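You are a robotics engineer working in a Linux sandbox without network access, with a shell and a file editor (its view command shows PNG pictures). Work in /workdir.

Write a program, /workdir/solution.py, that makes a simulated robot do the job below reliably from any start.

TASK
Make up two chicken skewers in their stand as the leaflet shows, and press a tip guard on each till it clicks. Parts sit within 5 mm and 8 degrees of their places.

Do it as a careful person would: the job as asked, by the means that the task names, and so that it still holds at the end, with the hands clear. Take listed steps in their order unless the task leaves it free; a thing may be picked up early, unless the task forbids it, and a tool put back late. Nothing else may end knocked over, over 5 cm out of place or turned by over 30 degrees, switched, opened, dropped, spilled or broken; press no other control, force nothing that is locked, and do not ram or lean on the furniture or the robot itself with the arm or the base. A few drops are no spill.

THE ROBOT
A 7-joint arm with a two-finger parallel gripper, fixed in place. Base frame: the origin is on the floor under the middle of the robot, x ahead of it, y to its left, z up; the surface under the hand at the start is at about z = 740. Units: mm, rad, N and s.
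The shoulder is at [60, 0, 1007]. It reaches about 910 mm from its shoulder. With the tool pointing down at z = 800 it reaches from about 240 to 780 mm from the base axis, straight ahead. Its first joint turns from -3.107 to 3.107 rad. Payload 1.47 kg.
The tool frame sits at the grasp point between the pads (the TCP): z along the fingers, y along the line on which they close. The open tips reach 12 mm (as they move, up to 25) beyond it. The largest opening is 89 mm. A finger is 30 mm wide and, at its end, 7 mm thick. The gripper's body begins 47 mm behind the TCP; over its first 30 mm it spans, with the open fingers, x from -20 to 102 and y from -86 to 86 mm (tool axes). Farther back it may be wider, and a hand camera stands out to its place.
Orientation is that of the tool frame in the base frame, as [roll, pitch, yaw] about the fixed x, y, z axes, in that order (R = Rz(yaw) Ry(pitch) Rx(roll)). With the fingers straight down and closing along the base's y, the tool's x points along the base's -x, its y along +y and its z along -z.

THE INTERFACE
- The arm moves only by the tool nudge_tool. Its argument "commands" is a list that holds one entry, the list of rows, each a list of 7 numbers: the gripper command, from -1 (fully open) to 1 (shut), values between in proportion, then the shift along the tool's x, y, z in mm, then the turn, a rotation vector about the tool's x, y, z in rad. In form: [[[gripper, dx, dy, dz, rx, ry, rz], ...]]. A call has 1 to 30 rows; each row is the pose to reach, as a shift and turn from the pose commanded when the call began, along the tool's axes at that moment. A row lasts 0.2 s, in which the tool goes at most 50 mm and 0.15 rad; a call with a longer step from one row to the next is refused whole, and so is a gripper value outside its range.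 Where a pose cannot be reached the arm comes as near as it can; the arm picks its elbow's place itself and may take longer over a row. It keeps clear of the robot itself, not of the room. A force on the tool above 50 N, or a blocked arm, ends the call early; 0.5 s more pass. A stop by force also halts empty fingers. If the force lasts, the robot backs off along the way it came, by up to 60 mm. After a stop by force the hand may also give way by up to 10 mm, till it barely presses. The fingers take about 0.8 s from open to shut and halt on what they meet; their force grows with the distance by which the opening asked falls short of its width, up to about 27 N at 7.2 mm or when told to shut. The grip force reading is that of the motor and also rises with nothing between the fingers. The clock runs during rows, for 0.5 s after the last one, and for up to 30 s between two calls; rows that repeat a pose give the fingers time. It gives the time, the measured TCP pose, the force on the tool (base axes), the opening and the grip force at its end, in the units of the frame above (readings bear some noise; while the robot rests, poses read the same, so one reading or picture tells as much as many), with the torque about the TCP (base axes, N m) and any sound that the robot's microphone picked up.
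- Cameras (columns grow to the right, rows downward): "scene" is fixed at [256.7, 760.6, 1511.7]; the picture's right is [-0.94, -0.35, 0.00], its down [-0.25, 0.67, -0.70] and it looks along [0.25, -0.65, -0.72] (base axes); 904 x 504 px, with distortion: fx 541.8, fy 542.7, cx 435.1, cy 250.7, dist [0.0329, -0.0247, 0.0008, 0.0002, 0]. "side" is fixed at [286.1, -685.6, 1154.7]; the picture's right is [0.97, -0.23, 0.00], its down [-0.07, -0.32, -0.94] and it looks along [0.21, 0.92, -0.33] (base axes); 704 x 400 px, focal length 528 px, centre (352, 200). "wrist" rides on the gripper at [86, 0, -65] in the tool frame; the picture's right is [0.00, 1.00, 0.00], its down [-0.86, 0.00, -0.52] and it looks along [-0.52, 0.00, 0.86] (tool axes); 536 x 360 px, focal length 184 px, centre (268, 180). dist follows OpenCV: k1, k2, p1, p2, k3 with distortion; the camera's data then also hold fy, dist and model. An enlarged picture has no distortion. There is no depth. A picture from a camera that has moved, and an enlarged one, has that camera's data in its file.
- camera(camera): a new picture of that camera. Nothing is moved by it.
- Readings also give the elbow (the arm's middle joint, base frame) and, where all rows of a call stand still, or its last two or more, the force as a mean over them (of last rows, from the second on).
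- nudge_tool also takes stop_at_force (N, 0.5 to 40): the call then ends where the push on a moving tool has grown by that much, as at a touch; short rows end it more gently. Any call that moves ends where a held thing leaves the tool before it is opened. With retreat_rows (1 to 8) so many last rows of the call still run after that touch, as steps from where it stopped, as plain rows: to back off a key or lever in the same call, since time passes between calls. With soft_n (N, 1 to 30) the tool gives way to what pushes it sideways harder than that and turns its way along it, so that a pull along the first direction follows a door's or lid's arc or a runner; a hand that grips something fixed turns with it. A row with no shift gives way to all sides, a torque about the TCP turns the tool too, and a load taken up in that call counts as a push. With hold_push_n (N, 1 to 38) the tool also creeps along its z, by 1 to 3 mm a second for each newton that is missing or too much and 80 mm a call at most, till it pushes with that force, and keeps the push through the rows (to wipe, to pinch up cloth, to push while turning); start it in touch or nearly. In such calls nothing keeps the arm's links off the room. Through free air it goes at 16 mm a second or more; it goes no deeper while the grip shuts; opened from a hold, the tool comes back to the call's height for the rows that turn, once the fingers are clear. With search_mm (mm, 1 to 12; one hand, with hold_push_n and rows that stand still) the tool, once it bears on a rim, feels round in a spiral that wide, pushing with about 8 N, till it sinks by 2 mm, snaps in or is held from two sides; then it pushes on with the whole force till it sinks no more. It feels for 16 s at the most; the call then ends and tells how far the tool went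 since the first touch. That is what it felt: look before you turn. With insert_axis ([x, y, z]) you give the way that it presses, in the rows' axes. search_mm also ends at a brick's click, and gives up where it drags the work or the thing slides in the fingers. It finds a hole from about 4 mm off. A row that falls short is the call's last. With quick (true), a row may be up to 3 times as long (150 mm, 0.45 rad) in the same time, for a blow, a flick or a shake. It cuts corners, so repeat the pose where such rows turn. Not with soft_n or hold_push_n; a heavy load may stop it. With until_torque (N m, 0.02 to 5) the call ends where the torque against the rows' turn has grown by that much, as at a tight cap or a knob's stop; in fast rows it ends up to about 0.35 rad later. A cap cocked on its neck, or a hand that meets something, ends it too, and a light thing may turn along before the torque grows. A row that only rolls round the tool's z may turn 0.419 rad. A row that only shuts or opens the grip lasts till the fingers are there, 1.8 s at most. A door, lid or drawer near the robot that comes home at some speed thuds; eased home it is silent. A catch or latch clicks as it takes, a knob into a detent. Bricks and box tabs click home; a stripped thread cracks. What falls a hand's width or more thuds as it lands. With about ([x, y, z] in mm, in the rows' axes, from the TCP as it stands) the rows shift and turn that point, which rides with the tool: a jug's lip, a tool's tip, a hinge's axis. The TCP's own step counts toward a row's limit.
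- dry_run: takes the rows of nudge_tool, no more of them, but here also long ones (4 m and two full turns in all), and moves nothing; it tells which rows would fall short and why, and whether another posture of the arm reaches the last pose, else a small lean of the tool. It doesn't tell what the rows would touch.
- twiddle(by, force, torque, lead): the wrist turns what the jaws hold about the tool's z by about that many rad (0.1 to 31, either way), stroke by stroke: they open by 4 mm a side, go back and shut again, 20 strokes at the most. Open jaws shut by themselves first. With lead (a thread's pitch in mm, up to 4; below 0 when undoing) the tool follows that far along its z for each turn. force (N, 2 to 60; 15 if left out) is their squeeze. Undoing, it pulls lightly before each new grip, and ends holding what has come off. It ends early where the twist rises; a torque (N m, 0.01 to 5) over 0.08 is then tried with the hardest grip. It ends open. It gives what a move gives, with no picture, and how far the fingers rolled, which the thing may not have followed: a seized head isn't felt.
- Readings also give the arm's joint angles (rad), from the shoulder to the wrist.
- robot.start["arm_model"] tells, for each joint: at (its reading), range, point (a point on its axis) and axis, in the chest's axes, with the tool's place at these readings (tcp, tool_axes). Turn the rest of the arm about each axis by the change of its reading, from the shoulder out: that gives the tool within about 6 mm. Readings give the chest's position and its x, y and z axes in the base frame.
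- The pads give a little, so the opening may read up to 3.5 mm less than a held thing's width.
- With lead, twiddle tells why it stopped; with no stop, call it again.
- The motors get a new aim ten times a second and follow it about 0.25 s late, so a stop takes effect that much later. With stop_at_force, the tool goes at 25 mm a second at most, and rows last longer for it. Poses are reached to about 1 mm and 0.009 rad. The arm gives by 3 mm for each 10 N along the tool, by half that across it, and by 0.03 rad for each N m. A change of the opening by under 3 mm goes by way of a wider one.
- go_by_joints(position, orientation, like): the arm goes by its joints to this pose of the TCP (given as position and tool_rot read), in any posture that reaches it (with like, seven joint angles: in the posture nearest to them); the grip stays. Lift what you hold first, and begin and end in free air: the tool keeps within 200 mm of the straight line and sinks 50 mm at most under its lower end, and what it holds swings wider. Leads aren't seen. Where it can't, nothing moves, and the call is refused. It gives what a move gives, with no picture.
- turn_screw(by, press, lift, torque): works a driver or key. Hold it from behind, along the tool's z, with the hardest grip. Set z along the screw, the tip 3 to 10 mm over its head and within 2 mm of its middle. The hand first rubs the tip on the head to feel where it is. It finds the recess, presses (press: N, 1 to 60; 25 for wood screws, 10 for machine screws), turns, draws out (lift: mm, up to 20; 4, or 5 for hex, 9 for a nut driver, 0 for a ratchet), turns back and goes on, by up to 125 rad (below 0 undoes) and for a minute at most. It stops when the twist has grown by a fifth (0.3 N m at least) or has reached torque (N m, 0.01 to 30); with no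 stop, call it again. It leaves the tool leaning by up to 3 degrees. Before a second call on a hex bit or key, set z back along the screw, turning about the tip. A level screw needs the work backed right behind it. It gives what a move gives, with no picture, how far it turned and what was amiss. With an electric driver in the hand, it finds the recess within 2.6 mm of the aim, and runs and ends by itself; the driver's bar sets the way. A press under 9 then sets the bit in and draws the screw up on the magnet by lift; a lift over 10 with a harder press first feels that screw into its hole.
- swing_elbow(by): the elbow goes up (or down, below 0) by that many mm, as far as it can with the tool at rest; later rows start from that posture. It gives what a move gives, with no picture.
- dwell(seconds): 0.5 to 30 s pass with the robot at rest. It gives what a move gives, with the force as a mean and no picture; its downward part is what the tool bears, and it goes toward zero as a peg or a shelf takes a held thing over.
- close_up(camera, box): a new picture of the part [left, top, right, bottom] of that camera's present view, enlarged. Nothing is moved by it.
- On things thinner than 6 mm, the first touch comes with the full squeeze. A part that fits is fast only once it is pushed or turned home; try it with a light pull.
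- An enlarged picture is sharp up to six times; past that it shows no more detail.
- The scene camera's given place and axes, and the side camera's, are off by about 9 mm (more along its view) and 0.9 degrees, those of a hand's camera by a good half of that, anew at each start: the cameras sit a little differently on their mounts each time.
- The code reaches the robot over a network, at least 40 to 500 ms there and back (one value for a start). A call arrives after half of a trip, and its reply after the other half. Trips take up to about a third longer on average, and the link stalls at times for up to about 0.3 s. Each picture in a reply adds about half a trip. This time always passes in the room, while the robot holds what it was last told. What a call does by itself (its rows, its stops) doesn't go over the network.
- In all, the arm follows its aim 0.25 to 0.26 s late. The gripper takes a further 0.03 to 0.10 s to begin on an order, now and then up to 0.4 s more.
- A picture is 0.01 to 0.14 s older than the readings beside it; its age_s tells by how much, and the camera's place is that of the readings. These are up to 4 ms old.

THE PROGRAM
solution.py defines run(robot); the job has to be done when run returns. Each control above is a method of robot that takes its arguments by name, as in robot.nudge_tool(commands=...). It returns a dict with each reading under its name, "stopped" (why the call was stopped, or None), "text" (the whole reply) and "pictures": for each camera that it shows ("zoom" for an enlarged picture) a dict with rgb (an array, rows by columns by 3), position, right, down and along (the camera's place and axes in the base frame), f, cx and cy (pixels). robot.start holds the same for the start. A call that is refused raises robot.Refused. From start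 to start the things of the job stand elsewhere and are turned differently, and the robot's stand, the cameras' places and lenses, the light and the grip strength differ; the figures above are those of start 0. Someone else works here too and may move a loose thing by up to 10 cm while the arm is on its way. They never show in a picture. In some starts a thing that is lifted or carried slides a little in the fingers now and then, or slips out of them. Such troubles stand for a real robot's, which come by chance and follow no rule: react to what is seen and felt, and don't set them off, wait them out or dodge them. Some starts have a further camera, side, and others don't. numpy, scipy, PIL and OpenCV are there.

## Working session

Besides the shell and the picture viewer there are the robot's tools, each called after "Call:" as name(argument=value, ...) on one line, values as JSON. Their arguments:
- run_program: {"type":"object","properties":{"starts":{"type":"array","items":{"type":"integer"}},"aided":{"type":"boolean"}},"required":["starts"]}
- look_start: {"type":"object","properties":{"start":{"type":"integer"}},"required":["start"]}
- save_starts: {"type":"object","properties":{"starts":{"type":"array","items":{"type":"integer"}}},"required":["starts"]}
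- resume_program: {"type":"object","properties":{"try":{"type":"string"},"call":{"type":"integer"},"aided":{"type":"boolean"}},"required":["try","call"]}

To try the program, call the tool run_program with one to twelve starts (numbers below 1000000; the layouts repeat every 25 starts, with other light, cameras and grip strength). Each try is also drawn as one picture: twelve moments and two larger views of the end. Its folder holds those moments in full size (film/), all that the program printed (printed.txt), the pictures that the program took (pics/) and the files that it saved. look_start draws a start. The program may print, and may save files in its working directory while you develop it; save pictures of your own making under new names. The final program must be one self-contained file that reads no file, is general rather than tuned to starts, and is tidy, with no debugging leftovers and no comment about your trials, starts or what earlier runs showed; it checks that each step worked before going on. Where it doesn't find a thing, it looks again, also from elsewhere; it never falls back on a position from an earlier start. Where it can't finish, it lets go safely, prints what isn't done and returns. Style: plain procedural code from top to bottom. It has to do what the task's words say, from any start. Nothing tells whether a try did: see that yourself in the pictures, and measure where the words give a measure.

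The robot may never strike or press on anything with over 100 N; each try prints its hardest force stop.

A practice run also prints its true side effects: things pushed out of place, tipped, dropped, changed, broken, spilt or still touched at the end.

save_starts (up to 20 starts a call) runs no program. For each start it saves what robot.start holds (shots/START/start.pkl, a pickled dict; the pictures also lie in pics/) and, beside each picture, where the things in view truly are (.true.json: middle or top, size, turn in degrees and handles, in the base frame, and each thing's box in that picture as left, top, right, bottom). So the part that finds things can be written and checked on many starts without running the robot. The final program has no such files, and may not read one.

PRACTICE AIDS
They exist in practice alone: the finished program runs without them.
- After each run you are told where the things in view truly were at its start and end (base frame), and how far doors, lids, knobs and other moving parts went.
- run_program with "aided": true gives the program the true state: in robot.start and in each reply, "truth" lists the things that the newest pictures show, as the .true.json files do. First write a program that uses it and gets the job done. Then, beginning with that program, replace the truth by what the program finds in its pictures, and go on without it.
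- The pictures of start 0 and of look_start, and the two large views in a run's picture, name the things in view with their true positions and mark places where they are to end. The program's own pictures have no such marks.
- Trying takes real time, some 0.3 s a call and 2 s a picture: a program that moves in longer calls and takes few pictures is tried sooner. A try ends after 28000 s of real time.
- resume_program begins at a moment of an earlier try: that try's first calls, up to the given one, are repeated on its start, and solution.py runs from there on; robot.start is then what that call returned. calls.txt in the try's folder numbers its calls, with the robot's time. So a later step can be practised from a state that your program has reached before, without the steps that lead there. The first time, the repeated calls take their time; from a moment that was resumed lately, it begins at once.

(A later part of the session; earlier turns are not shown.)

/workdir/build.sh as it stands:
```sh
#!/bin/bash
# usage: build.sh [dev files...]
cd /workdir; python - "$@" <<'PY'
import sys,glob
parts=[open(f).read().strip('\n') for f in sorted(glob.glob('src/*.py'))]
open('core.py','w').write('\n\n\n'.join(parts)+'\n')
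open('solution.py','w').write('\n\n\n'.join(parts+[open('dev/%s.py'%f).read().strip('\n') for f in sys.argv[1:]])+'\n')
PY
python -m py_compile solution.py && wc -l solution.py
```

```bash
cd /workdir && python rep.py 036 | cut -c1-200 | head -80; ./build.sh; wc -l solution.py; awk 'length>120' solution.py | wc -l
```

```text
== runs/036_start125 cpu 87.772538113
  minq {'measure_stand': 0.48, 'pick_up': 0.36, 'see_held': -0.03, 'is_seated': 0.67, 'follow_stand': 0.17} refused 1
== runs/036_start127 cpu 81.67338204
  #425 held chicken [ 0.11 -0.26 21.11] moved [-0.03 -0.3   4.84] turned [ 0.   -0.03 -0.  ]
  #481 REFUSED twice
  #481 REFUSED twice
  #481 REFUSED twice
  #481 REFUSED twice
  minq {'measure_stand': 0.51, 'pick_up': 0.51, 'see_held': -0.08, 'is_seated': 0.72, 'follow_stand': 0.24} refused 7
== runs/036_start129 cpu 86.671073718
  #141 held chicken [ 2.61 -0.6  18.18] moved [ 1.35 -0.27 -3.09] turned [-0.05  0.3   0.01]
  #228 REFUSED twice
  #228 REFUSED twice
  #300 PICK_FAILED
  #300 NEWPLACE ('chicken cube', 363.0, 31.0, 766.0) -136.0 0
  #426 survey ch1.06 gu0.99 gu0.60 gu0.59 gu0.53 gu0.49 gu0.48 gu0.48 gu0.46 gu0.46 gu0.45 gu0.45
  minq {'measure_stand': 0.5, 'pick_up': 0.36, 'see_held': -0.08, 'is_seated': 0.69, 'follow_stand': 0.24} refused 9
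== runs/036_start131 cpu 80.699129905
  #80 tries 3 SEATED skewer TRUTH skewer d[-0.7 -1.3  0.4] yaw30 tilt0 stand [470.69
  #207 HELD_FAILED pepper
  minq {'measure_stand': 0.4, 'pick_up': 0.31, 'see_held': -0.06, 'is_seated': 0.41, 'follow_stand': 0.15} refused 0
== runs/036_start132 cpu 95.724704426
  #113 plan NONE chicken [277.25 627.34 765.55]
  #142 SET_DOWN
  #142 NEWPLACE ('chicken cube', 503.0, 230.0, 766.0) -150.0 0
  #170 tries 3 SEATED chicken TRUTH chicken d[ 0.4 -0.4  0.4] yaw-135 tilt0 stand [26
  #257 PICK_FAILED
  #257 NEWPLACE ('green pepper ring', 342.0, 312.0, 763.0) 119.0 0
  #439 held chicken [-0.44 -0.21 22.27] moved [ 0.03 -0.16  6.37] turned [-0.03 -0.18  0.03]
  minq {'measure_stand': 0.48, 'pick_up': 0.52, 'see_held': -0.03, 'is_seated': 0.46, 'follow_stand': 0.14} refused 2
== runs/036_start133 cpu 88.030712635
  #276 held chicken [ 1.81 -0.18 25.67] moved [ 1.62 -0.14  5.1 ] turned [ 0.02  0.67 -0.03]
  minq {'measure_stand': 0.47, 'pick_up': 0.41, 'see_held': -0.01, 'is_seated': 0.74, 'follow_stand': 0.19} refused 5
== runs/036_start134 cpu 96.150932598
  #135 PICK_FAILED
  #165 tries 3 SEATED chicken TRUTH chicken d[ 0.5  0.3 -0.2] yaw-90 tilt0 stand [469
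  #229 survey ch1.05 ch1.03 ch1.03 ch0.97 gu1.01 gu0.59 gu0.57 gu0.53 gu0.51 gu0.47 gu0.46 gu0.46 pe0.82 to1.02 to1.01
  #337 HELD_FAILED chicken
  #341 PICK_FAILED
  minq {'measure_stand': 0.41, 'pick_up': 0.15, 'see_held': -0.09, 'is_seated': 0.61, 'follow_stand': 0.1} refused 0
== runs/036_start138 cpu 103.76396026
  #113 plan NONE chicken [277.54 622.46 766.39]
  #142 SET_DOWN
  #142 NEWPLACE ('chicken cube', 506.0, 227.0, 766.0) 30.0 0
  #178 tries 3 SEATED chicken TRUTH chicken d[ 0.9  0.8 -0.4] yaw-45 tilt0 stand [268
  minq {'measure_stand': 0.46, 'pick_up': 0.39, 'see_held': -0.07, 'is_seated': 0.71, 'follow_stand': 0.15} refused 1
== runs/036_start141 cpu 85.36620954199999
  #460 PICK_FAILED
  #460 NEWPLACE ('tip guard', 331.0, -210.0, 763.0) -2.0 0
  minq {'measure_stand': 0.47, 'pick_up': 0.27, 'see_held': -0.06, 'is_seated': 0.66, 'follow_stand': 0.2} refused 8
== runs/036_start142 cpu 86.573090075
  #235 held pepper [-2.62  0.63 20.9 ] moved [ 1.24  0.33 -3.16] turned [ 0.03 -0.18  0.02]
  #294 HELD_FAILED chicken
  #298 PICK_FAILED
  minq {'measure_stand': 0.42, 'pick_up': 0.5, 'see_held': -0.04, 'is_seated': 0.64, 'follow_stand': 0.14} refused 0
== runs/036_start147 cpu 83.180642878
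  minq {'measure_stand': 0.41, 'pick_up': 0.41, 'see_held': -0.05, 'is_seated': 0.66, 'follow_stand': 0.11} refused 0
== runs/036_start149 cpu 86.30775887
  #118 tries 3 SEATED skewer TRUTH skewer d[1.  0.2 0.1] yaw-8 tilt0 stand [468.92 13
  #342 survey ch1.06 ch1.04 gu0.99 gu0.72 gu0.63 gu0.56 gu0.51 gu0.50 gu0.47 gu0.46 gu0.46 gu0.45 to0.86
  minq {'measure_stand': 0.43, 'pick_up': 0.4, 'see_held': -0.11, 'is_seated': 0.65, 'follow_stand': 0.15} refused 0
1192 solution.py
1192 solution.py
0
```

```bash
cd /workdir && sed -n 1,420p solution.py
```

```text
"""Makes up two chicken skewers in their stand, as the leaflet shows. Lengths in mm, angles in rad.

The wrist camera finds the fixtures and the loose parts by colour, and measures them by fitting their outlines in
several views. Each part is then taken, lowered on to its seat by touch, and checked there in new pictures.
A pose is a place and a matrix whose columns are axes. The board's x points away from the robot, its y to the left.
"""
from itertools import product
from types import SimpleNamespace

import cv2
import numpy as np
from scipy.linalg import block_diag
from scipy.spatial.transform import Rotation

UP = np.array([0.0, 0.0, 1.0])
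DEGREE = np.pi / 180

# The leaflet's steps: the part for both skewers, and for cubes their turn (degrees) on the left and right one.
RECIPE = [("skewer", None), ("chicken", (-90, -55)), ("pepper", None), ("chicken", (-40, -5)), ("tomato", None),
          ("chicken", (10, 45)), ("guard", None)]

# The fixtures, each in its own axes.
TABLE_TOP = 740.0
BOARD_SIZE = (300, 880, 14)
BOARD_COLOUR = np.float32([0.335, 0.495, 0.39])
BOARD_RESTS = list(product((-93, 42), (-320, -380)))
TRAY_SIZES = ((170, 230), (150, 150))
HOLES = np.array([[0, 45, 34], [0, -45, 34]])
HOLE_DEPTH = 27
RELIEF_SIZE = (900, 1500)

# The parts. A standing skewer's collar and tip are measured from the mouth of its hole.
COLLAR_HEIGHT = 31
TIP_HEIGHT = 165
GUARD_DEPTH = 11
HEIGHT = dict(chicken=24, pepper=18, tomato=25, guard=18, skewer=192)
WIDTH = dict(chicken=29.1, pepper=25.9, tomato=28.7, guard=15.1, skewer=3.9)
BULK = dict(chicken=(20, 27), pepper=(16, 24), tomato=(17, 27), guard=(11, 19), skewer=(32, 31))  # radius, height
LEANS = dict(chicken=(0, 35, 65, 90, 180), pepper=(0, 35, 65, 90), tomato=(0, 60),
             guard=(0, 40, 90, 130, 180), skewer=(90, 80))  # how they may lie, in degrees from upright

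# Grasps: where along a part it is held, how far beyond the TCP, and how the hand may be tilted against it.
GRIP_SPOTS = dict(skewer=(9, 40, -12))
HOLD_DEPTHS = dict(chicken=(16, 18, 20, 22, 24, 27), pepper=(18, 20, 22, 24, 26), tomato=(15, 17, 19, 21, 22.5),
                   guard=(18, 20, 22, 24, 26), skewer=(16.5, 19, 21))
TILTS = np.array([-57, -45, -30, -15, 0, 10, 18, 25, 32, 38, 45, 55, 65, 78, 89.5, 120, 150]) * DEGREE

# The arm. Its elbow and wrist joints stay bent by at least these angles.
BENT_ELBOW = 0.65
BENT_WRIST = 0.45
FULL_OPENING = 88.6
TRAVEL_HEIGHT = TABLE_TOP + 278

# Seeing: limits for the score of a spotted part, the quality of a fitted outline and the contrast of an edge.
FAINT_SCORE, SURE_SCORE = 0.45, 0.55
FAINT_FIT, GOOD_FIT = 0.12, 0.22
CLEAR_EDGE = 5.0
ON_TABLE = np.eye(6)[[0, 1, 5]]  # the motions of a thing that stays on a level surface


def lathe(profile, count=36):
    """Points on a body turned about z; the profile lists (radius, z)."""
    angles = np.arange(count) * 2 * np.pi / count
    return np.concatenate([np.column_stack([r * np.cos(angles), r * np.sin(angles), np.full(count, z)])
                           for r, z in profile])


def slab(width, length, levels, corner):
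    """Points on an upright block with rounded corners."""
    quarter = lathe([(corner, z) for z in levels], 24).reshape(len(levels), 24, 3)[:, :7].reshape(-1, 3)
    quarter += [width / 2 - corner, length / 2 - corner, 0]
    return np.concatenate([quarter * [x, y, 1] for x in (1, -1) for y in (1, -1)])


def pierced(upper_profile, rings):
    """A piece that is alike at both ends, with rings (radius, z) showing round its hole."""
    body = lathe(upper_profile + [(r, -z) for r, z in upper_profile])
    return [(body, 0, 48)] + [(lathe([(r, end * z)], 18), end, 16) for r, z in rings for end in (1, -1)]


# A shape lists convex parts: their points, the end they are seen from (0: from anywhere), their edge samples.
STAND = [(slab(69.6, 180, [6], 0.1), 0, 120), (slab(40.4, 140.4, [6, 34], 4), 0, 60),
         (slab(40.4, 140.4, [34], 4), 1, 80),
         *[(hole + lathe([(8.5, 0)]), 1, 30) for hole in HOLES]]
CUBE_RADII = np.array([14.2, 14.0, 14.3, 15.1, 16.1, 16.5, 15.8, 14.7, 14.0, 13.7, 13.9, 14.5,
                       15.5, 16.7, 17.6, 17.4, 16.7, 16.0, 15.4, 15.1, 15.1, 15.2, 15.4, 15.1,
                       14.5, 13.8, 13.6, 13.8, 14.5, 15.6, 17.1, 18.6, 18.9, 17.9, 16.4, 15.1])
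SHAPES = dict(
    chicken=pierced([(CUBE_RADII, 8), (0.97 * CUBE_RADII, 10.8), (0.86 * CUBE_RADII, 12)], [(3.5, 10.8)]),
    pepper=pierced([(13, 9)], [(9.5, 9), (3.2, 7.5)]),
    tomato=pierced([(np.sqrt(14.5 ** 2 - z ** 2), z) for z in np.linspace(0.9, 12.5, 8)], [(3.35, 11.5)]),
    guard=[(lathe([(7.5, -9), (7.5, 4.8), (3.6, 9)]), 0, 40), (lathe([(7.5, 4.8)]), 1, 20), (lathe([(3.6, 9)]), 1, 8),
           (lathe([(7.5, -9)]), -1, 20), (lathe([(2.3, -9)]), -1, 8)],
    skewer=[(lathe([(5.8, -96), (6.8, -95), (6.8, -41)], 24), 0, 60), (lathe([(13, -41), (13, -38)], 24), 0, 60),
            (lathe([(1.9, -38), (1.9, 88), (0.6, 96)], 12), 0, 80)])


def turn(vector):
    return Rotation.from_rotvec(vector).as_matrix()


def turn_between(a, b):
    """Rotation vector, in base axes, that takes orientation a to b."""
    return Rotation.from_matrix(b @ a.T).as_rotvec()


def unit(v):
    return v / max(np.linalg.norm(v), 1e-9)


def distance(a, b):
    """Distance as seen from above."""
    return np.linalg.norm((a - b)[..., :2], axis=-1)


def heading(v):
    return np.arctan2(v[1], v[0])


def wrap(angle, period=2 * np.pi):
    return (angle + period / 2) % period - period / 2


def is_level(axes):
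    return abs(axes[2, 2]) > 0.9999


def camera_pose(view):
    """Place and axes of the camera, corrected by what is known of its mount."""
    shift, twist = view["mount"]
    return view["eye"] + view["axes"] @ shift, view["axes"] @ twist


def project(view, points):
    eye, axes = camera_pose(view)
    local = (points - eye) @ axes
    return local[..., :2] / np.maximum(local[..., 2:], 1.0) * view["f"] + view["centre"]


def sample(image, pixels, outside=cv2.BORDER_REPLICATE):
    return cv2.remap(image, pixels.astype(np.float32), None, cv2.INTER_LINEAR, borderMode=outside)


def outline(view, shape, place, axes):
    """Points along the edges that a shape shows in a view: in space, in pixels, and their normals."""
    eye = camera_pose(view)[0]
    loops = []
    for points, facing, count in shape:
        points = place + points @ axes.T
        if facing and facing * axes[:, 2] @ unit(eye - points[0]) < 0.2:
            continue
        pixels = project(view, points)
        order = cv2.convexHull(pixels.astype(np.float32), returnPoints=False)[:, 0]
        order = np.append(order, order[0])
        sides = np.diff(pixels[order], axis=0)
        lengths = np.hypot(*sides.T) + 1e-9
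        normals = sides[:, ::-1] * [1, -1] / lengths[:, None]
        ends = np.cumsum(lengths)
        at = (np.arange(count) + 0.5) * ends[-1] / count
        side = np.searchsorted(ends, at)
        back = ((ends[side] - at) / lengths[side])[:, None]
        spots = back * points[order[side]] + (1 - back) * points[order[side + 1]]
        loops.append((spots, normals[side], facing, normals, np.sum(normals * pixels[order[1:]], 1)))
    spots, normals = (np.concatenate([loop[i] for loop in loops]) for i in (0, 1))
    owner = np.concatenate([np.full(len(loop[0]), -1 if loop[2] else i) for i, loop in enumerate(loops)])
    pixels = project(view, spots)
    seen = np.all((pixels > 2) & (pixels < np.array(view["tone"].shape[1::-1]) - 3), 1)
    for i, (_, _, facing, walls, offsets) in enumerate(loops):
        if not facing:
            seen &= (owner == i) | (owner < 0) | ((pixels @ walls.T - offsets).max(1) > 1)
    return spots[seen], pixels[seen], normals[seen]


def edge_offsets(view, pixels, normals, reach):
    """Distance along each normal to the likeliest edge within reach (px), and how clear it is."""
    steps = np.arange(-np.ceil(reach) - 2, np.ceil(reach) + 3)
    strips = sample(view["tone"], pixels[:, None] + steps[:, None] * normals[:, None])
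    change = np.abs(strips[:, 2:] - strips[:, :-2])
    change[..., 0] = 4 * np.log1p(change[..., 0] / 2)  # glints count less than colour
    slope = np.linalg.norm(change, axis=2)
    before, middle, after = slope[:, :-2], slope[:, 1:-1], slope[:, 2:]
    merit = np.sqrt(middle) * (middle >= before) * (middle >= after) / (1 + (steps[2:-2] / reach) ** 2)
    best = np.arange(len(pixels)), merit.argmax(1)
    bend = np.maximum(2 * middle[best] - before[best] - after[best], 1e-6)
    fraction = np.clip((after[best] - before[best]) / (2 * bend), -0.5, 0.5)
    return steps[2:-2][best[1]] + fraction, middle[best] ** 2 / (middle[best] ** 2 + CLEAR_EDGE ** 2)


def fit(views, shape, place, axes, reaches, free=np.eye(6), mount=None):
    """Move a shape until its edges meet those in the views.

    reaches are the search distances (mm) of the rounds. The rows of free are the motions allowed
    (shift, turn), each as large as it is likely to be. A mount, if given, is corrected as well.
    Gives the pose and its quality: about 1 if all of the outline lies on clear edges, 0 for a chance match.
    """
    free = np.asarray(free) * [10, 10, 10, 0.5, 0.5, 0.5]
    if mount is not None:
        free = block_diag(free, 5 * np.eye(3), 0.01 * np.eye(3))
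    total = np.zeros(len(free))
    for reach in reaches:
        found = []
        for view in views:
            spots, pixels, normals = outline(view, shape, place, axes)
            if len(spots) < 8:
                continue
            eye, frame = camera_pose(view)
            scale = view["f"] / ((spots - eye) @ frame[:, 2])
            offsets, clear = edge_offsets(view, pixels, normals, max(reach * np.median(scale), 1.5))
            lean = np.sum(normals * (pixels - view["centre"]), 1) / view["f"]
            across = np.column_stack([normals, -lean]) @ frame.T
            effect = [across, np.cross(spots - place, across)]
            if mount is not None:
                effect += [-across @ frame, -np.cross(spots - eye, across) @ frame]
            found.append((np.hstack(effect) @ free.T, offsets / scale, clear))
        if not found:
            return place, axes, 0.0
        effect, gaps, clear = (np.concatenate(column) for column in zip(*found))
        step = np.zeros(len(free))
        for width in (1.0, 0.5, 0.3, 0.2):
            weighted = effect.T * clear / (1 + ((gaps - effect @ step) / (width * reach)) ** 2) ** 2
            step = np.linalg.solve(weighted @ effect + reach ** 2 * np.eye(len(free)),
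                                   weighted @ gaps - reach ** 2 * total)
        total += step
        change = step @ free
        place, axes = place + change[:3], turn(change[3:6]) @ axes
        if mount is not None:
            mount[:] = mount[0] + mount[1] @ change[6:9], mount[1] @ turn(change[9:])
    hits = clear * np.exp(-((gaps - effect @ step) / 0.6) ** 2)
    return place, axes, np.sum(hits - 0.2) / len(views) / sum(count for _, facing, count in shape if facing >= 0) / 0.8


def hand_axes(azimuth, tilt):
    """Fingers down, the camera side towards azimuth and lowered by tilt."""
    return turn(azimuth * UP) @ turn([0, tilt, 0]) * [1, -1, -1]


def arm_pose(job, joints):
    """Tool place and axes, and each joint's point and axis, at these joint angles."""
    arm, axes, shift = job.arm, np.eye(3), job.chest
    points, directions = [], []
    for point, axis, spin in zip(arm["point"], arm["axis"], turn(arm["axis"] * (joints - arm["at"])[:, None])):
        points.append(shift + axes @ point)
        directions.append(axes @ axis)
        axes = axes @ spin
        shift = points[-1] - axes @ point
    return shift + axes @ arm["tcp"], axes @ arm["tool_axes"].T, np.array(points), np.array(directions)


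def solve_joints(job, place, axes, near):
    """Joint angles near the given ones that reach a pose well inside their ranges, or None."""
    low, high = job.arm["range"].T + [[0.15], [-0.15]]
    low[[3, 5]] = BENT_ELBOW, BENT_WRIST
    joints = np.clip(near, low, high)
    for round_ in range(50):
        at, facing, points, directions = arm_pose(job, joints)
        error = np.concatenate([(place - at) / 300, turn_between(facing, axes)])
        if round_ > 15 and np.linalg.norm(error) < 1e-3:
            return joints
        effect = np.vstack([np.cross(directions, at - points).T / 300, directions.T])
        free = np.ones(7, bool)
        for _ in range(2):
            usable, step = effect * free, (near - joints) * free * (0.2 if round_ < 15 else 0)
            step += usable.T @ np.linalg.solve(usable @ usable.T + 2e-3 * np.eye(6), error - usable @ step)
            free &= ~((joints <= low) & (step < 0) | (joints >= high) & (step > 0))
        joints = np.clip(joints + step * min(1, 0.5 / max(np.abs(step).max(), 1e-9)), low, high)
    return None


def postures(job, place, axes):
    """Elbow-up postures that reach a pose, the least twisted first."""
    seeds = [np.array([heading(place - job.shoulder), 0, 0, 1.6, 0, 1.0, roll]) for roll in (-2.5, 0, 2.5)]
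    found = [solve_joints(job, place, axes, seed) for seed in seeds]
    return sorted((joints for joints in found if joints is not None and abs(joints[2]) < 0.7),
                  key=lambda joints: np.abs(joints) @ [0, 0, 1, 0, 0.3, 0, 0.05])


def note(job, reply, aim=None, slack=8):
    """Keep a reply's readings and the pose that is now commanded. Tells whether the move ran through."""
    job.reading = reply
    job.place = np.array(reply["position"], float)
    job.axes = Rotation.from_euler("xyz", reply["tool_rot"]).as_matrix()
    job.clicked |= any(sound in str(reply.get("heard")) for sound in ("snap", "click"))
    arrived = (aim is not None and not reply["stopped"] and "out of reach" not in reply["text"]
               and np.linalg.norm(aim[0] - job.place) < slack and np.linalg.norm(turn_between(aim[1], job.axes)) < 0.05)
    job.aim = aim if arrived else (job.place, job.axes)
    return arrived


def glide(job, place, step=30, axes=None, **options):
    """Move the tool in a straight line, step mm a row, turning it on the way if axes are given."""
    start, facing = job.aim
    axes = facing if axes is None else axes
    motion = np.concatenate([(place - start) @ facing, turn_between(facing, axes) @ facing])
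    count = int(np.clip(np.ceil(max(np.linalg.norm(motion[:3]) / step, np.linalg.norm(motion[3:]) / 0.04)), 2, 30))
    grip = float(1 - 2 * job.opening / FULL_OPENING)
    rows = [[grip, *(motion * (row + 1) / count).tolist()] for row in range(count)]
    return note(job, job.robot.nudge_tool(commands=[rows], **options), (place, axes), 2.5 + step / 5)


def set_fingers(job, opening):
    job.opening = opening
    glide(job, job.aim[0], 1)


def swing(job, place, axes, joints):
    """Go to a pose by the joints. Tells whether the tool got there, or gives None if the arm knows no way."""
    try:
        reply = job.robot.go_by_joints(position=place.tolist(), like=joints.tolist(),
                                       orientation=Rotation.from_matrix(axes).as_euler("xyz").tolist())
    except job.robot.Refused:
        return None
    return note(job, reply, (place, axes))


def swing_high(job, joints):
    """Swing to a raised posture, fingers down, that has the first and last of these joint angles."""
    raised = np.array([joints[0], -0.3, 0, 1.7, 0, 1.75, joints[6]])
    return swing(job, *arm_pose(job, raised)[:2], raised)


def wrist_backwards(job):
    return job.reading["joint angles"][5] < 0


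def unfold_wrist(job):
    """Bring a wrist that is bent backwards to its usual side, in short swings high above the worktop."""
    first, _, third, _, fifth, _, last = job.reading["joint angles"]
    for roll, bend in ((fifth, -0.3), (fifth, 0.3), (fifth / 2, 0.5), (0, 0.5), (0, 1.0)):
        joints = np.array([first, -0.5, third, 2.1, roll, bend, last])
        swing(job, *arm_pose(job, joints)[:2], joints)


def travel(job, place, axes, joints):
    """Go from one high pose to another: directly, else by a raised posture, with the elbow aside or in a line."""
    if wrist_backwards(job):
        unfold_wrist(job)
    arrived = swing(job, place, axes, joints)
    if arrived is None:
        swing_high(job, (joints + job.reading["joint angles"]) / 2)
    for aside in np.array([0, 0.5, 1, -0.5, -1]) * -np.sign(joints[0]):
        like = solve_joints(job, place, axes, joints + [aside, 0, -aside, 0, 0, 0, 0]) if arrived is None else None
        if like is not None:
            arrived = swing(job, place, axes, like)
    if arrived is None:
        arrived = swing_high(job, joints) and glide(job, place, 20, axes)
    return bool(arrived) and not wrist_backwards(job)


def make_view(picture, mount):
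    rgb = picture["rgb"].astype(np.float32) / 255
    axes = np.column_stack([picture["right"], picture["down"], picture["along"]])
    tone = cv2.cvtColor(rgb, cv2.COLOR_RGB2Lab) * np.float32([1, 2, 2])
    return dict(rgb=rgb, tone=cv2.GaussianBlur(tone, (0, 0), 0.8), eye=np.array(picture["position"], float),
                axes=Rotation.from_matrix(axes).as_matrix(), mount=mount, f=picture["f"],
                centre=np.array([picture["cx"], picture["cy"]]) - 0.5)


def snap(job, target, span, share=1.0):
    """Enlarged wrist picture that shows about span mm around the target, from the upper share of the view."""
    lens = dict(job.lens, eye=job.place + job.axes @ job.lens["eye"], axes=job.axes @ job.lens["axes"])
    size = np.array(lens["rgb"].shape[1::-1])
    depth = (target - lens["eye"]) @ lens["axes"][:, 2]
    half = size / 2 * np.clip(span * lens["f"] / depth / size[1], 1 / 6, 0.98)
    middle = np.maximum(np.minimum(project(lens, target), size * [1, share] - half), half)
    box = np.concatenate([middle - half, middle + half]).tolist()
    return make_view(job.robot.close_up(camera="wrist", box=box)["pictures"]["zoom"], lens["mount"])


def eye_place(job, over, nearest=380, farthest=730):
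    """The place for the wrist camera, at travel height and within reach, that is nearest over a point."""
    radius = np.clip(distance(over, job.shoulder), nearest, farthest)
    return np.append(job.shoulder[:2] + radius * unit((over - job.shoulder)[:2]), TRAVEL_HEIGHT + 110)


def look(job, target, offset, span):
    """Picture of the target from above, the camera standing off by about offset; None if out of reach."""
    outward = (target + offset - job.shoulder) * [1, 1, 0]
    for limits in ((), (430, 660), (480, 590)):
        eye = eye_place(job, target + offset, *limits)
        tilt = np.arctan2((eye - target) @ unit(outward), eye[2] - target[2]) - 15 * DEGREE
        axes = hand_axes(heading(outward), np.clip(tilt, -45 * DEGREE, 10 * DEGREE))
        place = eye - axes @ job.lens["eye"]
        place[2] = TRAVEL_HEIGHT + 29
        joints = postures(job, place, axes)
        if joints and travel(job, place, axes, joints[0]):
            return snap(job, target, span, 0.555)
    return None


def ground_grid(place, axes, size, pitch):
    """Points of a level grid round a place; rows run along the axes' y."""
    x, y = np.meshgrid(*[np.arange(-side / 2, side / 2 + pitch / 2, pitch) for side in size])
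    return place + x[..., None] * axes[:, 0] + y[..., None] * axes[:, 1]


def in_picture(view, points):
    pixels = project(view, points)
    return np.all((pixels > 1) & (pixels < np.array(view["rgb"].shape[1::-1]) - 2), -1)


def greenness(views, grid):
    """For each grid point: 1 where the views show the board's green, -1 where not, 0 if unseen."""
    votes, counts = np.zeros((2, *grid.shape[:2]), np.float32)
    for view in views:
        red, green, blue = cv2.split(np.log(cv2.GaussianBlur(view["rgb"], (0, 0), 1) + 0.02))
        board = np.float32((2 * green - red - blue > 0.22) & (green > red + 0.03) & (green > blue))
        seen = in_picture(view, grid)
        votes += seen * (2 * sample(board, project(view, grid)) - 1)
        counts += seen
    return votes / np.maximum(counts, 1)


def colour_gains(views, grid):
    """Factors that undo the camera's colour cast and brightness, judged by the board."""
    colours = [sample(view["rgb"], project(view, grid))[greenness([view], grid) > 0.9] for view in views]
    return BOARD_COLOUR / np.median(np.concatenate(colours), 0)


def find_rectangle(views, sign, size, place, headings, area, pitch):
    """Pose of the best green (sign 1) or green-rimmed (-1) rectangle of a size."""
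```

```bash
cd /workdir && sed -n 420,800p solution.py
```

```text
    """Pose of the best green (sign 1) or green-rimmed (-1) rectangle of a size."""
    inner = np.array(size[::-1]) // (2 * pitch) * 2 + 1
    inside = np.pad(np.ones(inner, np.float32), 3)
    band = inside - np.pad(np.ones(inner - 6, np.float32), 6)
    pattern = (inside / inside.sum() + band / band.sum()) / 4 - (1 - inside) / (1 - inside).sum() / 2
    found = []
    for angle in headings:
        grid = ground_grid(place, turn(angle * UP), area, pitch)
        scores = sign * cv2.filter2D(greenness(views, grid), -1, pattern, borderType=cv2.BORDER_CONSTANT)
        found.append((grid.reshape(-1, 3)[scores.argmax()], turn(angle * UP), scores.max()))
    return max(found, key=lambda entry: entry[2])[:2]


def find_board(job, pictures):
    """Locate the green board roughly in the pictures, then in wrist views that cover it. Gives those views."""
    centre = job.shoulder * [1, 1, 0] + (TABLE_TOP + BOARD_SIZE[2]) * UP
    views = [make_view(picture, [np.zeros(3), np.eye(3)]) for picture in pictures]
    place, axes = find_rectangle(views, 1, BOARD_SIZE[:2], centre, np.arange(0, np.pi, 0.06), (2200, 2200), 10)
    angles = heading(axes[:, 0] * np.sign(axes[:, 0] @ (place - centre))) + np.linspace(-0.1, 0.1, 11)
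    views = [view for view in (look(job, place + y * axes[:, 1], 0, 380) for y in (-300, 0, 300)) if view]
    job.board = find_rectangle(views, 1, BOARD_SIZE[:2], place, angles, (600, 1300), 6)
    return views


def measure_stand(job, views):
    """Find the stand, and with close views from all round it also how the wrist camera sits."""
    angles = heading(job.board[1][:, 0]) + np.linspace(-0.3, 0.3, 21)
    place, axes = find_rectangle(views, -1, (70, 180), job.board[0], angles, BOARD_SIZE[:2], 3)
    top, close = place + 34 * UP, []
    for bearing, tilt, height, aside in ((0, -25, 240, 0), (60, 0, 220, 0), (130, 20, 190, 30), (130, -10, 280, -50),
                                         (-60, -25, 280, 60), (-130, 20, 190, -30), (-130, -5, 230, 40)):
        azimuth = heading(top - job.shoulder) + bearing * DEGREE
        hand = hand_axes(azimuth, tilt * DEGREE)
        eye = top + turn(azimuth * UP) @ [height * np.tan((tilt + 22) * DEGREE), -aside, height]
        joints = postures(job, eye - hand @ job.lens["eye"], hand)
        if joints and travel(job, eye - hand @ job.lens["eye"], hand, joints[0]):
            close.append(snap(job, top, 175))
    fits = []
    for reaches in ([14, 12, 10], [24, 20, 16, 12, 10], [10, 10, 10]):
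        job.lens["mount"][:] = np.zeros(3), np.eye(3)
        fits.append((*fit(close, STAND, place, axes, reaches + [8, 6, 4, 3, 2, 1.5, 1, 1, 1],
                          np.eye(6)[[0, 1, 2, 5]], job.lens["mount"]), list(job.lens["mount"])))
    *job.stand, quality, job.lens["mount"][:] = max(fits, key=lambda entry: entry[2])
    return len(close) >= 5 and quality > 0.35


def find_fixtures(job):
    """Measure the board, the stand and the trays."""
    pictures = list(job.robot.start["pictures"].values())
    for bearing in (0, 0.8, -0.8, 0):
        views = find_board(job, pictures)
        if measure_stand(job, views):
            break
        look(job, turn(bearing * UP) @ [550, 0, TABLE_TOP], 0, 380)
        pictures += [job.robot.camera(camera=name)["pictures"][name] for name in ("scene", "wrist")]
    else:
        raise RuntimeError("the stand was not found")
    level = np.append(job.board[0][:2], job.stand[0][2])
    job.board = fit(views, [(slab(*BOARD_SIZE[:2], [0], 1), 0, 400)], level, job.board[1],
                    [16, 12, 8, 5, 3, 2], ON_TABLE)[:2]
    job.gains = colour_gains(views, ground_grid(*job.board, BOARD_SIZE[:2], 10))
    angles = heading(job.board[1][:, 0]) + np.linspace(-0.3, 0.3, 21)
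    job.trays = []
    for size in TRAY_SIZES:
        place, axes = find_rectangle(views, -1, size, job.board[0], angles, BOARD_SIZE[:2], 3)
        job.trays.append(fit(views, [(slab(*size, [1, 12], 14), 0, 120)], place, axes, [6, 4, 3, 2], ON_TABLE)[:2])
    job.ground = fixed_relief(job)


def hole_place(job, side):
    return job.stand[0] + job.stand[1] @ HOLES[side]


def follow_stand(job, views):
    """Check in the views that the stand is where it was, and measure it anew if not."""
    reaches = [6, 4, 3, 2, 1.5, 1]
    place, _, quality = fit(views, STAND, *job.stand, reaches, ON_TABLE)
    if quality > FAINT_FIT / 2 and distance(place, job.stand[0]) < 1.5:
        return
    views = look_round(job, job.stand[0], 380)
    angles = heading(job.stand[1][:, 0]) + np.linspace(-0.5, 0.5, 31)
    starts = job.stand, find_rectangle(views, -1, (70, 180), job.stand[0], angles, (300, 410), 3)
    *pose, quality = max((fit(views, STAND, *start, [12, 9] + reaches, ON_TABLE) for start in starts),
                         key=lambda entry: entry[2])
    if quality > FAINT_FIT / 2:
        job.stand = pose
        job.ground = fixed_relief(job)


def disc(size):
    return cv2.getStructuringElement(cv2.MORPH_ELLIPSE, (size, size))


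def relief_cells(job, points):
    """Column and row of points in the height map, a 1 mm grid in the board's axes."""
    cells = (points[..., :2] - job.board[0][:2]) @ job.board[1][:2, :2] + np.array(RELIEF_SIZE) / 2 + 0.5
    return np.clip(cells.astype(np.int32), 0, np.int32(RELIEF_SIZE) - 1)


def height_above(job, relief, points):
    cells = relief_cells(job, points)
    return points[..., 2] - relief[cells[..., 1], cells[..., 0]]


def raise_relief(job, relief, points):
    """Add a convex body to the height map."""
    layer = cv2.fillConvexPoly(np.zeros_like(relief), cv2.convexHull(relief_cells(job, points)), points[:, 2].max())
    np.maximum(relief, layer, out=relief)


def fixed_relief(job):
    """Height map of the table, the leaflet, the board with its rests, the stand, the trays and the arm's foot."""
    place, axes = job.board
    x, y = np.meshgrid(*[np.arange(side) - side / 2 for side in RELIEF_SIZE])
    leaflet, wall = np.clip((x - 180) * 1.4, 0, 275) * (np.abs(y) < 260), 900 * (x > 400)
    relief = np.float32(place[2] - BOARD_SIZE[2] + leaflet + wall)
    bodies = [(job.board, slab(*BOARD_SIZE[:2], [0], 1))] + [(job.stand, part[0]) for part in STAND[:2]]
    bodies += [(job.board, slab(12, 28, [19], 1) + [*rest, 0]) for rest in BOARD_RESTS]
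    bodies += [((job.shoulder, np.eye(3)), lathe([(90, 0)]))]
    for (place, axes), points in bodies:
        raise_relief(job, relief, place + points @ axes.T)
    for (place, axes), size in zip(job.trays, TRAY_SIZES):
        for inset, height in ((0, 12), (14, 4)):
            rim = place + slab(*np.subtract(size, inset), [0], 12) @ axes.T
            cv2.fillConvexPoly(relief, cv2.convexHull(relief_cells(job, rim)), place[2] + height)
    return relief


def present_relief(job, without=None):
    """The height map with the standing skewers and the loose parts, save one."""
    relief = job.ground.copy()
    for side, filled in job.filled.items():
        for ring in ((4, TIP_HEIGHT), (19 if filled > COLLAR_HEIGHT else 13, filled)):
            raise_relief(job, relief, hole_place(job, side) + lathe([ring]))
    for thing in job.things:
        if thing is without or thing.score < SURE_SCORE:
            continue
        if thing.pose:
            for points, _, _ in SHAPES[thing.kind]:
                raise_relief(job, relief, thing.pose[0] + points @ thing.pose[1].T)
        else:
            foot = thing.place - height_above(job, job.ground, thing.place) * UP
            raise_relief(job, relief, foot + lathe([BULK[thing.kind]]))
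    return relief


def roundness(grey):
    """How much of a ring of a guard's size shows round each pixel of a 1 mm grid."""
    down, right = np.gradient(cv2.GaussianBlur(np.log(grey + 0.05), (0, 0), 0.8))
    strength = np.hypot(down, right) + 1e-6
    clear = strength ** 2 / (strength ** 2 + 0.006 ** 2) * (strength / cv2.dilate(strength, np.ones((3, 3))))
    total = 0
    for angle in np.arange(24) * np.pi / 12:
        along = np.float32([np.cos(angle), np.sin(angle)])
        match = clear * ((right * along[0] + down * along[1]) / strength) ** 12
        total += np.max([cv2.warpAffine(match, np.column_stack([np.eye(2), -radius * along]), grey.shape[::-1])
                         for radius in (7, 8, 9)], 0)
    return total / 24


def hidden(job, eye, points):
    """Whether the stand or a skewer on it lies between the eye and the points."""
    local = (points - job.stand[0]) @ job.stand[1]
    rays = (eye - points) @ job.stand[1]
    rays /= rays[..., 2:]
    covered = np.all(np.abs(local + rays * (34 - local[..., 2:]))[..., :2] < [20, 70], -1) & (local[..., 2] < 34)
    for side, height in product(job.filled, range(40, 220, 15)):
        covered |= ((distance(local + rays * (height - local[..., 2:]), HOLES[side]) < 26)
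                    & (height > local[..., 2]) & (distance(local, HOLES[side]) > 10))
    return covered


def likeness(job, view, grid):
    """For each kind of part, how much each point of a 1 mm grid looks like its middle (1: typical)."""
    rgb = sample(view["rgb"], project(view, grid))
    smooth = cv2.GaussianBlur(rgb, (0, 0), 1)
    red, green, blue = cv2.split(np.log(smooth * job.gains + 0.005))
    red, blue = red - green, blue - green
    glaring = (smooth.max(2) > 0.96) & (smooth[..., 2] < 0.9) & (blue < -0.12)
    warm = ((red > 0.15) | glaring & (smooth[..., 0] > smooth[..., 1] + 0.01) & (red - blue > 0.2)) & (red < 0.7)
    whole = cv2.morphologyEx(np.uint8(warm), cv2.MORPH_CLOSE, disc(13))
    stout = cv2.dilate(cv2.erode(whole, disc(21)), disc(33)) > 0
    colours = dict(tomato=(red >= 0.7, 0.7), chicken=(warm & (stout | (red + blue > -0.02)), 0.85),
                   skewer=(warm & ~stout & (red + blue < 0.01), 0.6),
                   pepper=(~warm & (glaring | (blue < -0.2)) & (red < 0.03) & (blue < red - 0.02), 0.7))
    scores = {kind: cv2.GaussianBlur(np.float32(mask), (0, 0), 8) / usual for kind, (mask, usual) in colours.items()}
    pale = np.float32((np.abs(red) < 0.15) & (np.abs(blue) < 0.19) & (green > -1.8))
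    return dict(scores, guard=roundness(rgb.mean(2)) * (cv2.GaussianBlur(pale, (0, 0), 2.5) > 0.7) / 0.88)


def well_seen(job, view, target, places):
    """Whether places lie near a view's target, well inside the picture, steeply under it and in the open."""
    rays = view["eye"] - places
    inside = np.all([in_picture(view, places + [x, y, 0]) for x in (-12, 12) for y in (-12, 12)], 0)
    return (inside & (distance(places, target) < 170)
            & (np.linalg.norm(rays[..., :2], axis=-1) < 0.8 * rays[..., 2]) & ~hidden(job, view["eye"], places))


def spot(job, view, target):
    """Kind, rough place and score of all that looks like a loose part round the target."""
    grid = ground_grid(np.append(target[:2], job.board[0][2] + 8), job.board[1], (380, 380), 1)
    found, kept = [], []
    for kind, scores in likeness(job, view, grid).items():
        peaks = (scores > FAINT_SCORE) & (scores == cv2.dilate(scores, np.ones((19, 19))))
        found += [SimpleNamespace(kind=kind, place=place, score=score, pose=None)
                  for place, score in zip(grid[peaks], scores[peaks])]
    for thing in sorted(found, key=lambda thing: 0.5 * (thing.kind == "guard") - thing.score):
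        if all(np.linalg.norm(thing.place - other.place) > (42 if thing.kind == other.kind == "skewer" else 19)
               for other in kept):
            kept.append(thing)
    return [thing for thing in kept if on_worktop(job, thing.place) and well_seen(job, view, target, thing.place)]


def on_worktop(job, place):
    """Whether a place lies on or close by the board, and not on the leaflet behind it."""
    x, y, _ = (place - job.board[0]) @ job.board[1]
    return -188 < x < (190 if abs(y) < 290 else 280) and abs(y) < 520


def vote_middles(job, views, kind, near):
    """The points round near that look most like such a part's middle in all views: upright at rest, and at all."""
    grid = ground_grid(near, np.eye(3), (100, 100), 1)
    points = np.concatenate([ground_grid(near + z * UP, np.eye(3), (36, 36), 1) for z in range(-16, 30, 2)])
    votes = 0
    for view in views:
        rays = camera_pose(view)[0] - points
        level = points + rays * (near[2] - points[..., 2:]) / rays[..., 2:]
        votes += sample(likeness(job, view, grid)[kind], (level - grid[0, 0])[..., :2])
    resting = np.abs(height_above(job, job.ground, points) - min(HEIGHT[kind] / 2, 17)) <= 1
    return points.reshape(-1, 3)[[(votes + 9 * resting).argmax(), votes.argmax()]]


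def trial_axes(kind, lean):
    """Orientations from which to start fitting a part that leans by so many degrees."""
    count = max(1, round(np.sin(lean * DEGREE) * (60 if kind == "skewer" else 10)))
    spins = range(0, 360 if count == 1 else 90, 22) if kind == "chicken" else (0,)
    return [Rotation.from_euler("ZYZ", [360 * step / count, lean, spin], degrees=True).as_matrix()
            for step in range(count) for spin in spins]


def best_fits(views, kind, starts, reaches, count=1, free=np.eye(6)):
    fits = [fit(views, SHAPES[kind], place, axes, reaches, free) for place, axes, *_ in starts]
    return sorted(fits, key=lambda entry: -entry[2])[:count]


def hole_axes(views, place):
    """The orientation of a tomato that puts its hole where the views show a dark spot in the red."""
    trials = np.array([turn([x, y, 0]) for x, y in product(np.arange(-15, 16) * 6 * DEGREE, repeat=2)])
    darkness = 0
    for view, end in product(views, (11.5, -11.5)):
        rings = [place + lathe([(radius, end)]) @ trials.transpose(0, 2, 1) for radius in (1.5, 5.5)]
        hole, flesh = (np.median(sample(view["rgb"], project(view, ring))[..., 0], 1) for ring in rings)
        facing = np.sign(end) * trials[:, :, 2] @ unit(view["eye"] - place)
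        darkness += np.maximum(facing - 0.2, 0) * (flesh - hole)
    return trials[darkness.argmax()]


def unrest(job, kind, place, axes):
    """How unlikely a pose is for a part at rest: it floats, is sunk into the worktop, or leans."""
    points = place + np.concatenate([points for points, _, _ in SHAPES[kind]]) @ axes.T
    gaps = [height_above(job, job.ground, points + shift).min() for shift in lathe([(2, 0)], 8)]
    floating, sunk = min(gaps) - (6 if kind == "skewer" else 2.5), -max(gaps) - 2
    upright = axes[2, 2] ** 2
    return 0.04 * max(floating, min(sunk, 4), 0) + (1 - upright) * (0.02 + 0.25 * upright)


def find_pose(job, views, kind, near):
    """Place, axes and quality of the best fit of a part that lies about at near."""
    resting, anywhere = vote_middles(job, views, kind, near)
    found = []
    for lean in LEANS[kind]:
        if kind == "skewer":
            starts = [(anywhere + 68 * axes[:, 2], axes) for axes in trial_axes(kind, lean)]
            starts = best_fits(views, kind, starts, [6, 4, 2], 3)
            starts = [(place + slide * axes[:, 2], axes) for place, axes, _ in starts for slide in range(-16, 17, 4)]
        elif lean % 180:
            starts = best_fits(views, kind, product([resting, anywhere], trial_axes(kind, lean)), [3, 3, 2], 2)
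        else:
            starts = product([resting, np.append(anywhere[:2], resting[2])], trial_axes(kind, lean))
            starts = best_fits(views, kind, starts, [3, 3, 2], 2, ON_TABLE)
        if kind == "chicken":
            starts = [(place, axes @ turn([flip, 0, 0]) @ turn(quarter * np.pi / 2 * UP))
                      for place, axes, _ in starts for flip in (0, np.pi) for quarter in range(4)]
        elif kind == "tomato":
            starts = [(place, hole_axes(views, place)) for place, _, _ in starts]
        place, axes, quality = best_fits(views, kind, starts, [3, 2] * (kind != "tomato") + [1.5, 1, 1])[0]
        found.append((place, axes, quality - unrest(job, kind, place, axes)))
    place, axes, quality = max(found, key=lambda entry: entry[2])
    gap = height_above(job, job.ground, place) - HEIGHT[kind] / 2
    if abs(axes[2, 2]) > np.cos((12 if kind == "guard" else 5) * DEGREE) and abs(gap) < 3:
        level = turn(np.cross(axes[:, 2], UP) * np.sign(axes[2, 2])) @ axes
        place, axes, _ = fit(views, SHAPES[kind], place - gap * UP, level, [1.5, 1], ON_TABLE)
    return place, axes, quality


def scan(job, target, offset=0):
    """Look down at a place and bring the list of loose parts there up to date."""
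    view = look(job, target, offset, 260)
    if view is None:
        return
    unseen = [thing for thing in job.things if not well_seen(job, view, target, thing.place)]
    for new in spot(job, view, target):
        old = min((thing for thing in job.things if thing.kind == new.kind), default=None,
                  key=lambda thing: distance(thing.place, new.place))
        apart = distance(old.place, new.place) / (2 if new.kind == "skewer" else 1) if old else np.inf
        if apart < 19:
            unseen = [thing for thing in unseen if thing is not old]
        unseen.append(old if apart < 9 and old.pose else new)
    job.things = unseen


def survey(job, round_=0):
    """Look over the whole board and its margins; later rounds look from other places."""
    place, axes = job.board
    offset = turn(2.4 * round_ * UP) @ [90, 0, 0] * (round_ > 0)
    for row, y in enumerate(np.linspace(-430, 430, 6)):
        for x in (-110, 80)[::(-1) ** row]:
            scan(job, place + axes @ [x, y, 8], offset)


def eye_ring(job, target, radii, phase=0.0):
    return [eye_place(job, target + turn((step + phase) * np.pi / 6 * UP) @ [radius, 0, 0])
            for radius in radii for step in range(12)]


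def look_round(job, target, span, count=3, phase=0.0, watch=()):
    """Views of a target from well spread places that have the watched points in clear sight."""
    eyes = eye_ring(job, target, (170, 90), phase)
    eyes = [eye for eye in eyes if not any(hidden(job, eye, point) for point in watch)] or eyes
    chosen = [min(eyes[:len(eyes) // 2 + 1], key=lambda eye: distance(eye, job.place))]
    while len(chosen) < count:
        chosen.append(max(eyes, key=lambda eye: min(min(distance(eye, other) for other in chosen), 290)))
    return [view for view in (look(job, target, eye - target, span) for eye in chosen) if view]


def examine(job, kind, near):
    """Look again for a part listed near a place and measure its pose. Gives the part, or None."""
    eyes = [eye for eye in eye_ring(job, near, (0, 90, 170)) if not hidden(job, eye, near)] or [near]
    for eye in (eyes[0], eyes[len(eyes) // 2]):
        scan(job, near, eye - near)
        close = [thing for thing in job.things if thing.kind == kind and distance(thing.place, near) < 30]
        if close:
            break
    else:
        return None
    thing = min(close, key=lambda thing: distance(thing.place, near))
    for phase in (0, 0.5)[:1 + (thing.score >= SURE_SCORE)]:
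        views = look_round(job, thing.place, 340 if kind == "skewer" else 100, 3, phase, [thing.place])
        if kind == "skewer" and len(views) > 1:
            middle = find_pose(job, views, kind, thing.place)[0]
            views = look_round(job, middle, 200, 3, phase, [thing.place, middle])
        if len(views) > 1:
            place, axes, quality = find_pose(job, views, kind, thing.place)
            if quality > GOOD_FIT * (0.8 if kind == "guard" else 1):
                thing.pose, thing.views, thing.score = (place, axes), views, 1.0
                thing.place = place - (68 * axes[:, 2] if kind == "skewer" else 0)
                return thing
    thing.score, thing.pose = min(thing.score, SURE_SCORE), None
    return None


def hand_points(width, opening):
    """Points on the hand, and on the room that its fingers sweep between two openings."""
    inner, outer = width / 2, opening / 2
    boxes = [((-15, 15), (inner, outer + 7), (-20, 25.2), 3), ((-11, 11), (outer + 7, outer + 14), (-20, 16), 4),
             ((-21, 21), (outer, outer + 26), (-48, -13), 6), ((-20, 20), (outer + 26, outer + 54), (-80, -33), 7),
             ((-23, 23), (0, 56), (-75, -45), 7), ((-40, 40), (0, 56), (-160, -75), 8),
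             ((-60, -40), (0, 21), (-133, -75), 7), ((40, 70), (0, 12), (-140, -82), 8),
             ((70, 120), (0, 22), (-106, -54), 7)]
    points = []
    for *sides, pitch in boxes:
        block = np.stack(np.meshgrid(*[np.linspace(*side, int(np.ptp(side) / pitch) + 2) for side in sides]), -1)
        surface = np.ones(block.shape[:3], bool)
        surface[1:-1, 1:-1, 1:-1] = False
        points += [block[surface], block[surface] * [1, -1, 1]]
    return np.concatenate(points)


def room_below(job, relief, points, places, axes):
    """How far the hand could still sink from each of the places."""
    return height_above(job, relief, np.asarray(places)[:, None] + points @ axes.T).min(1)
```

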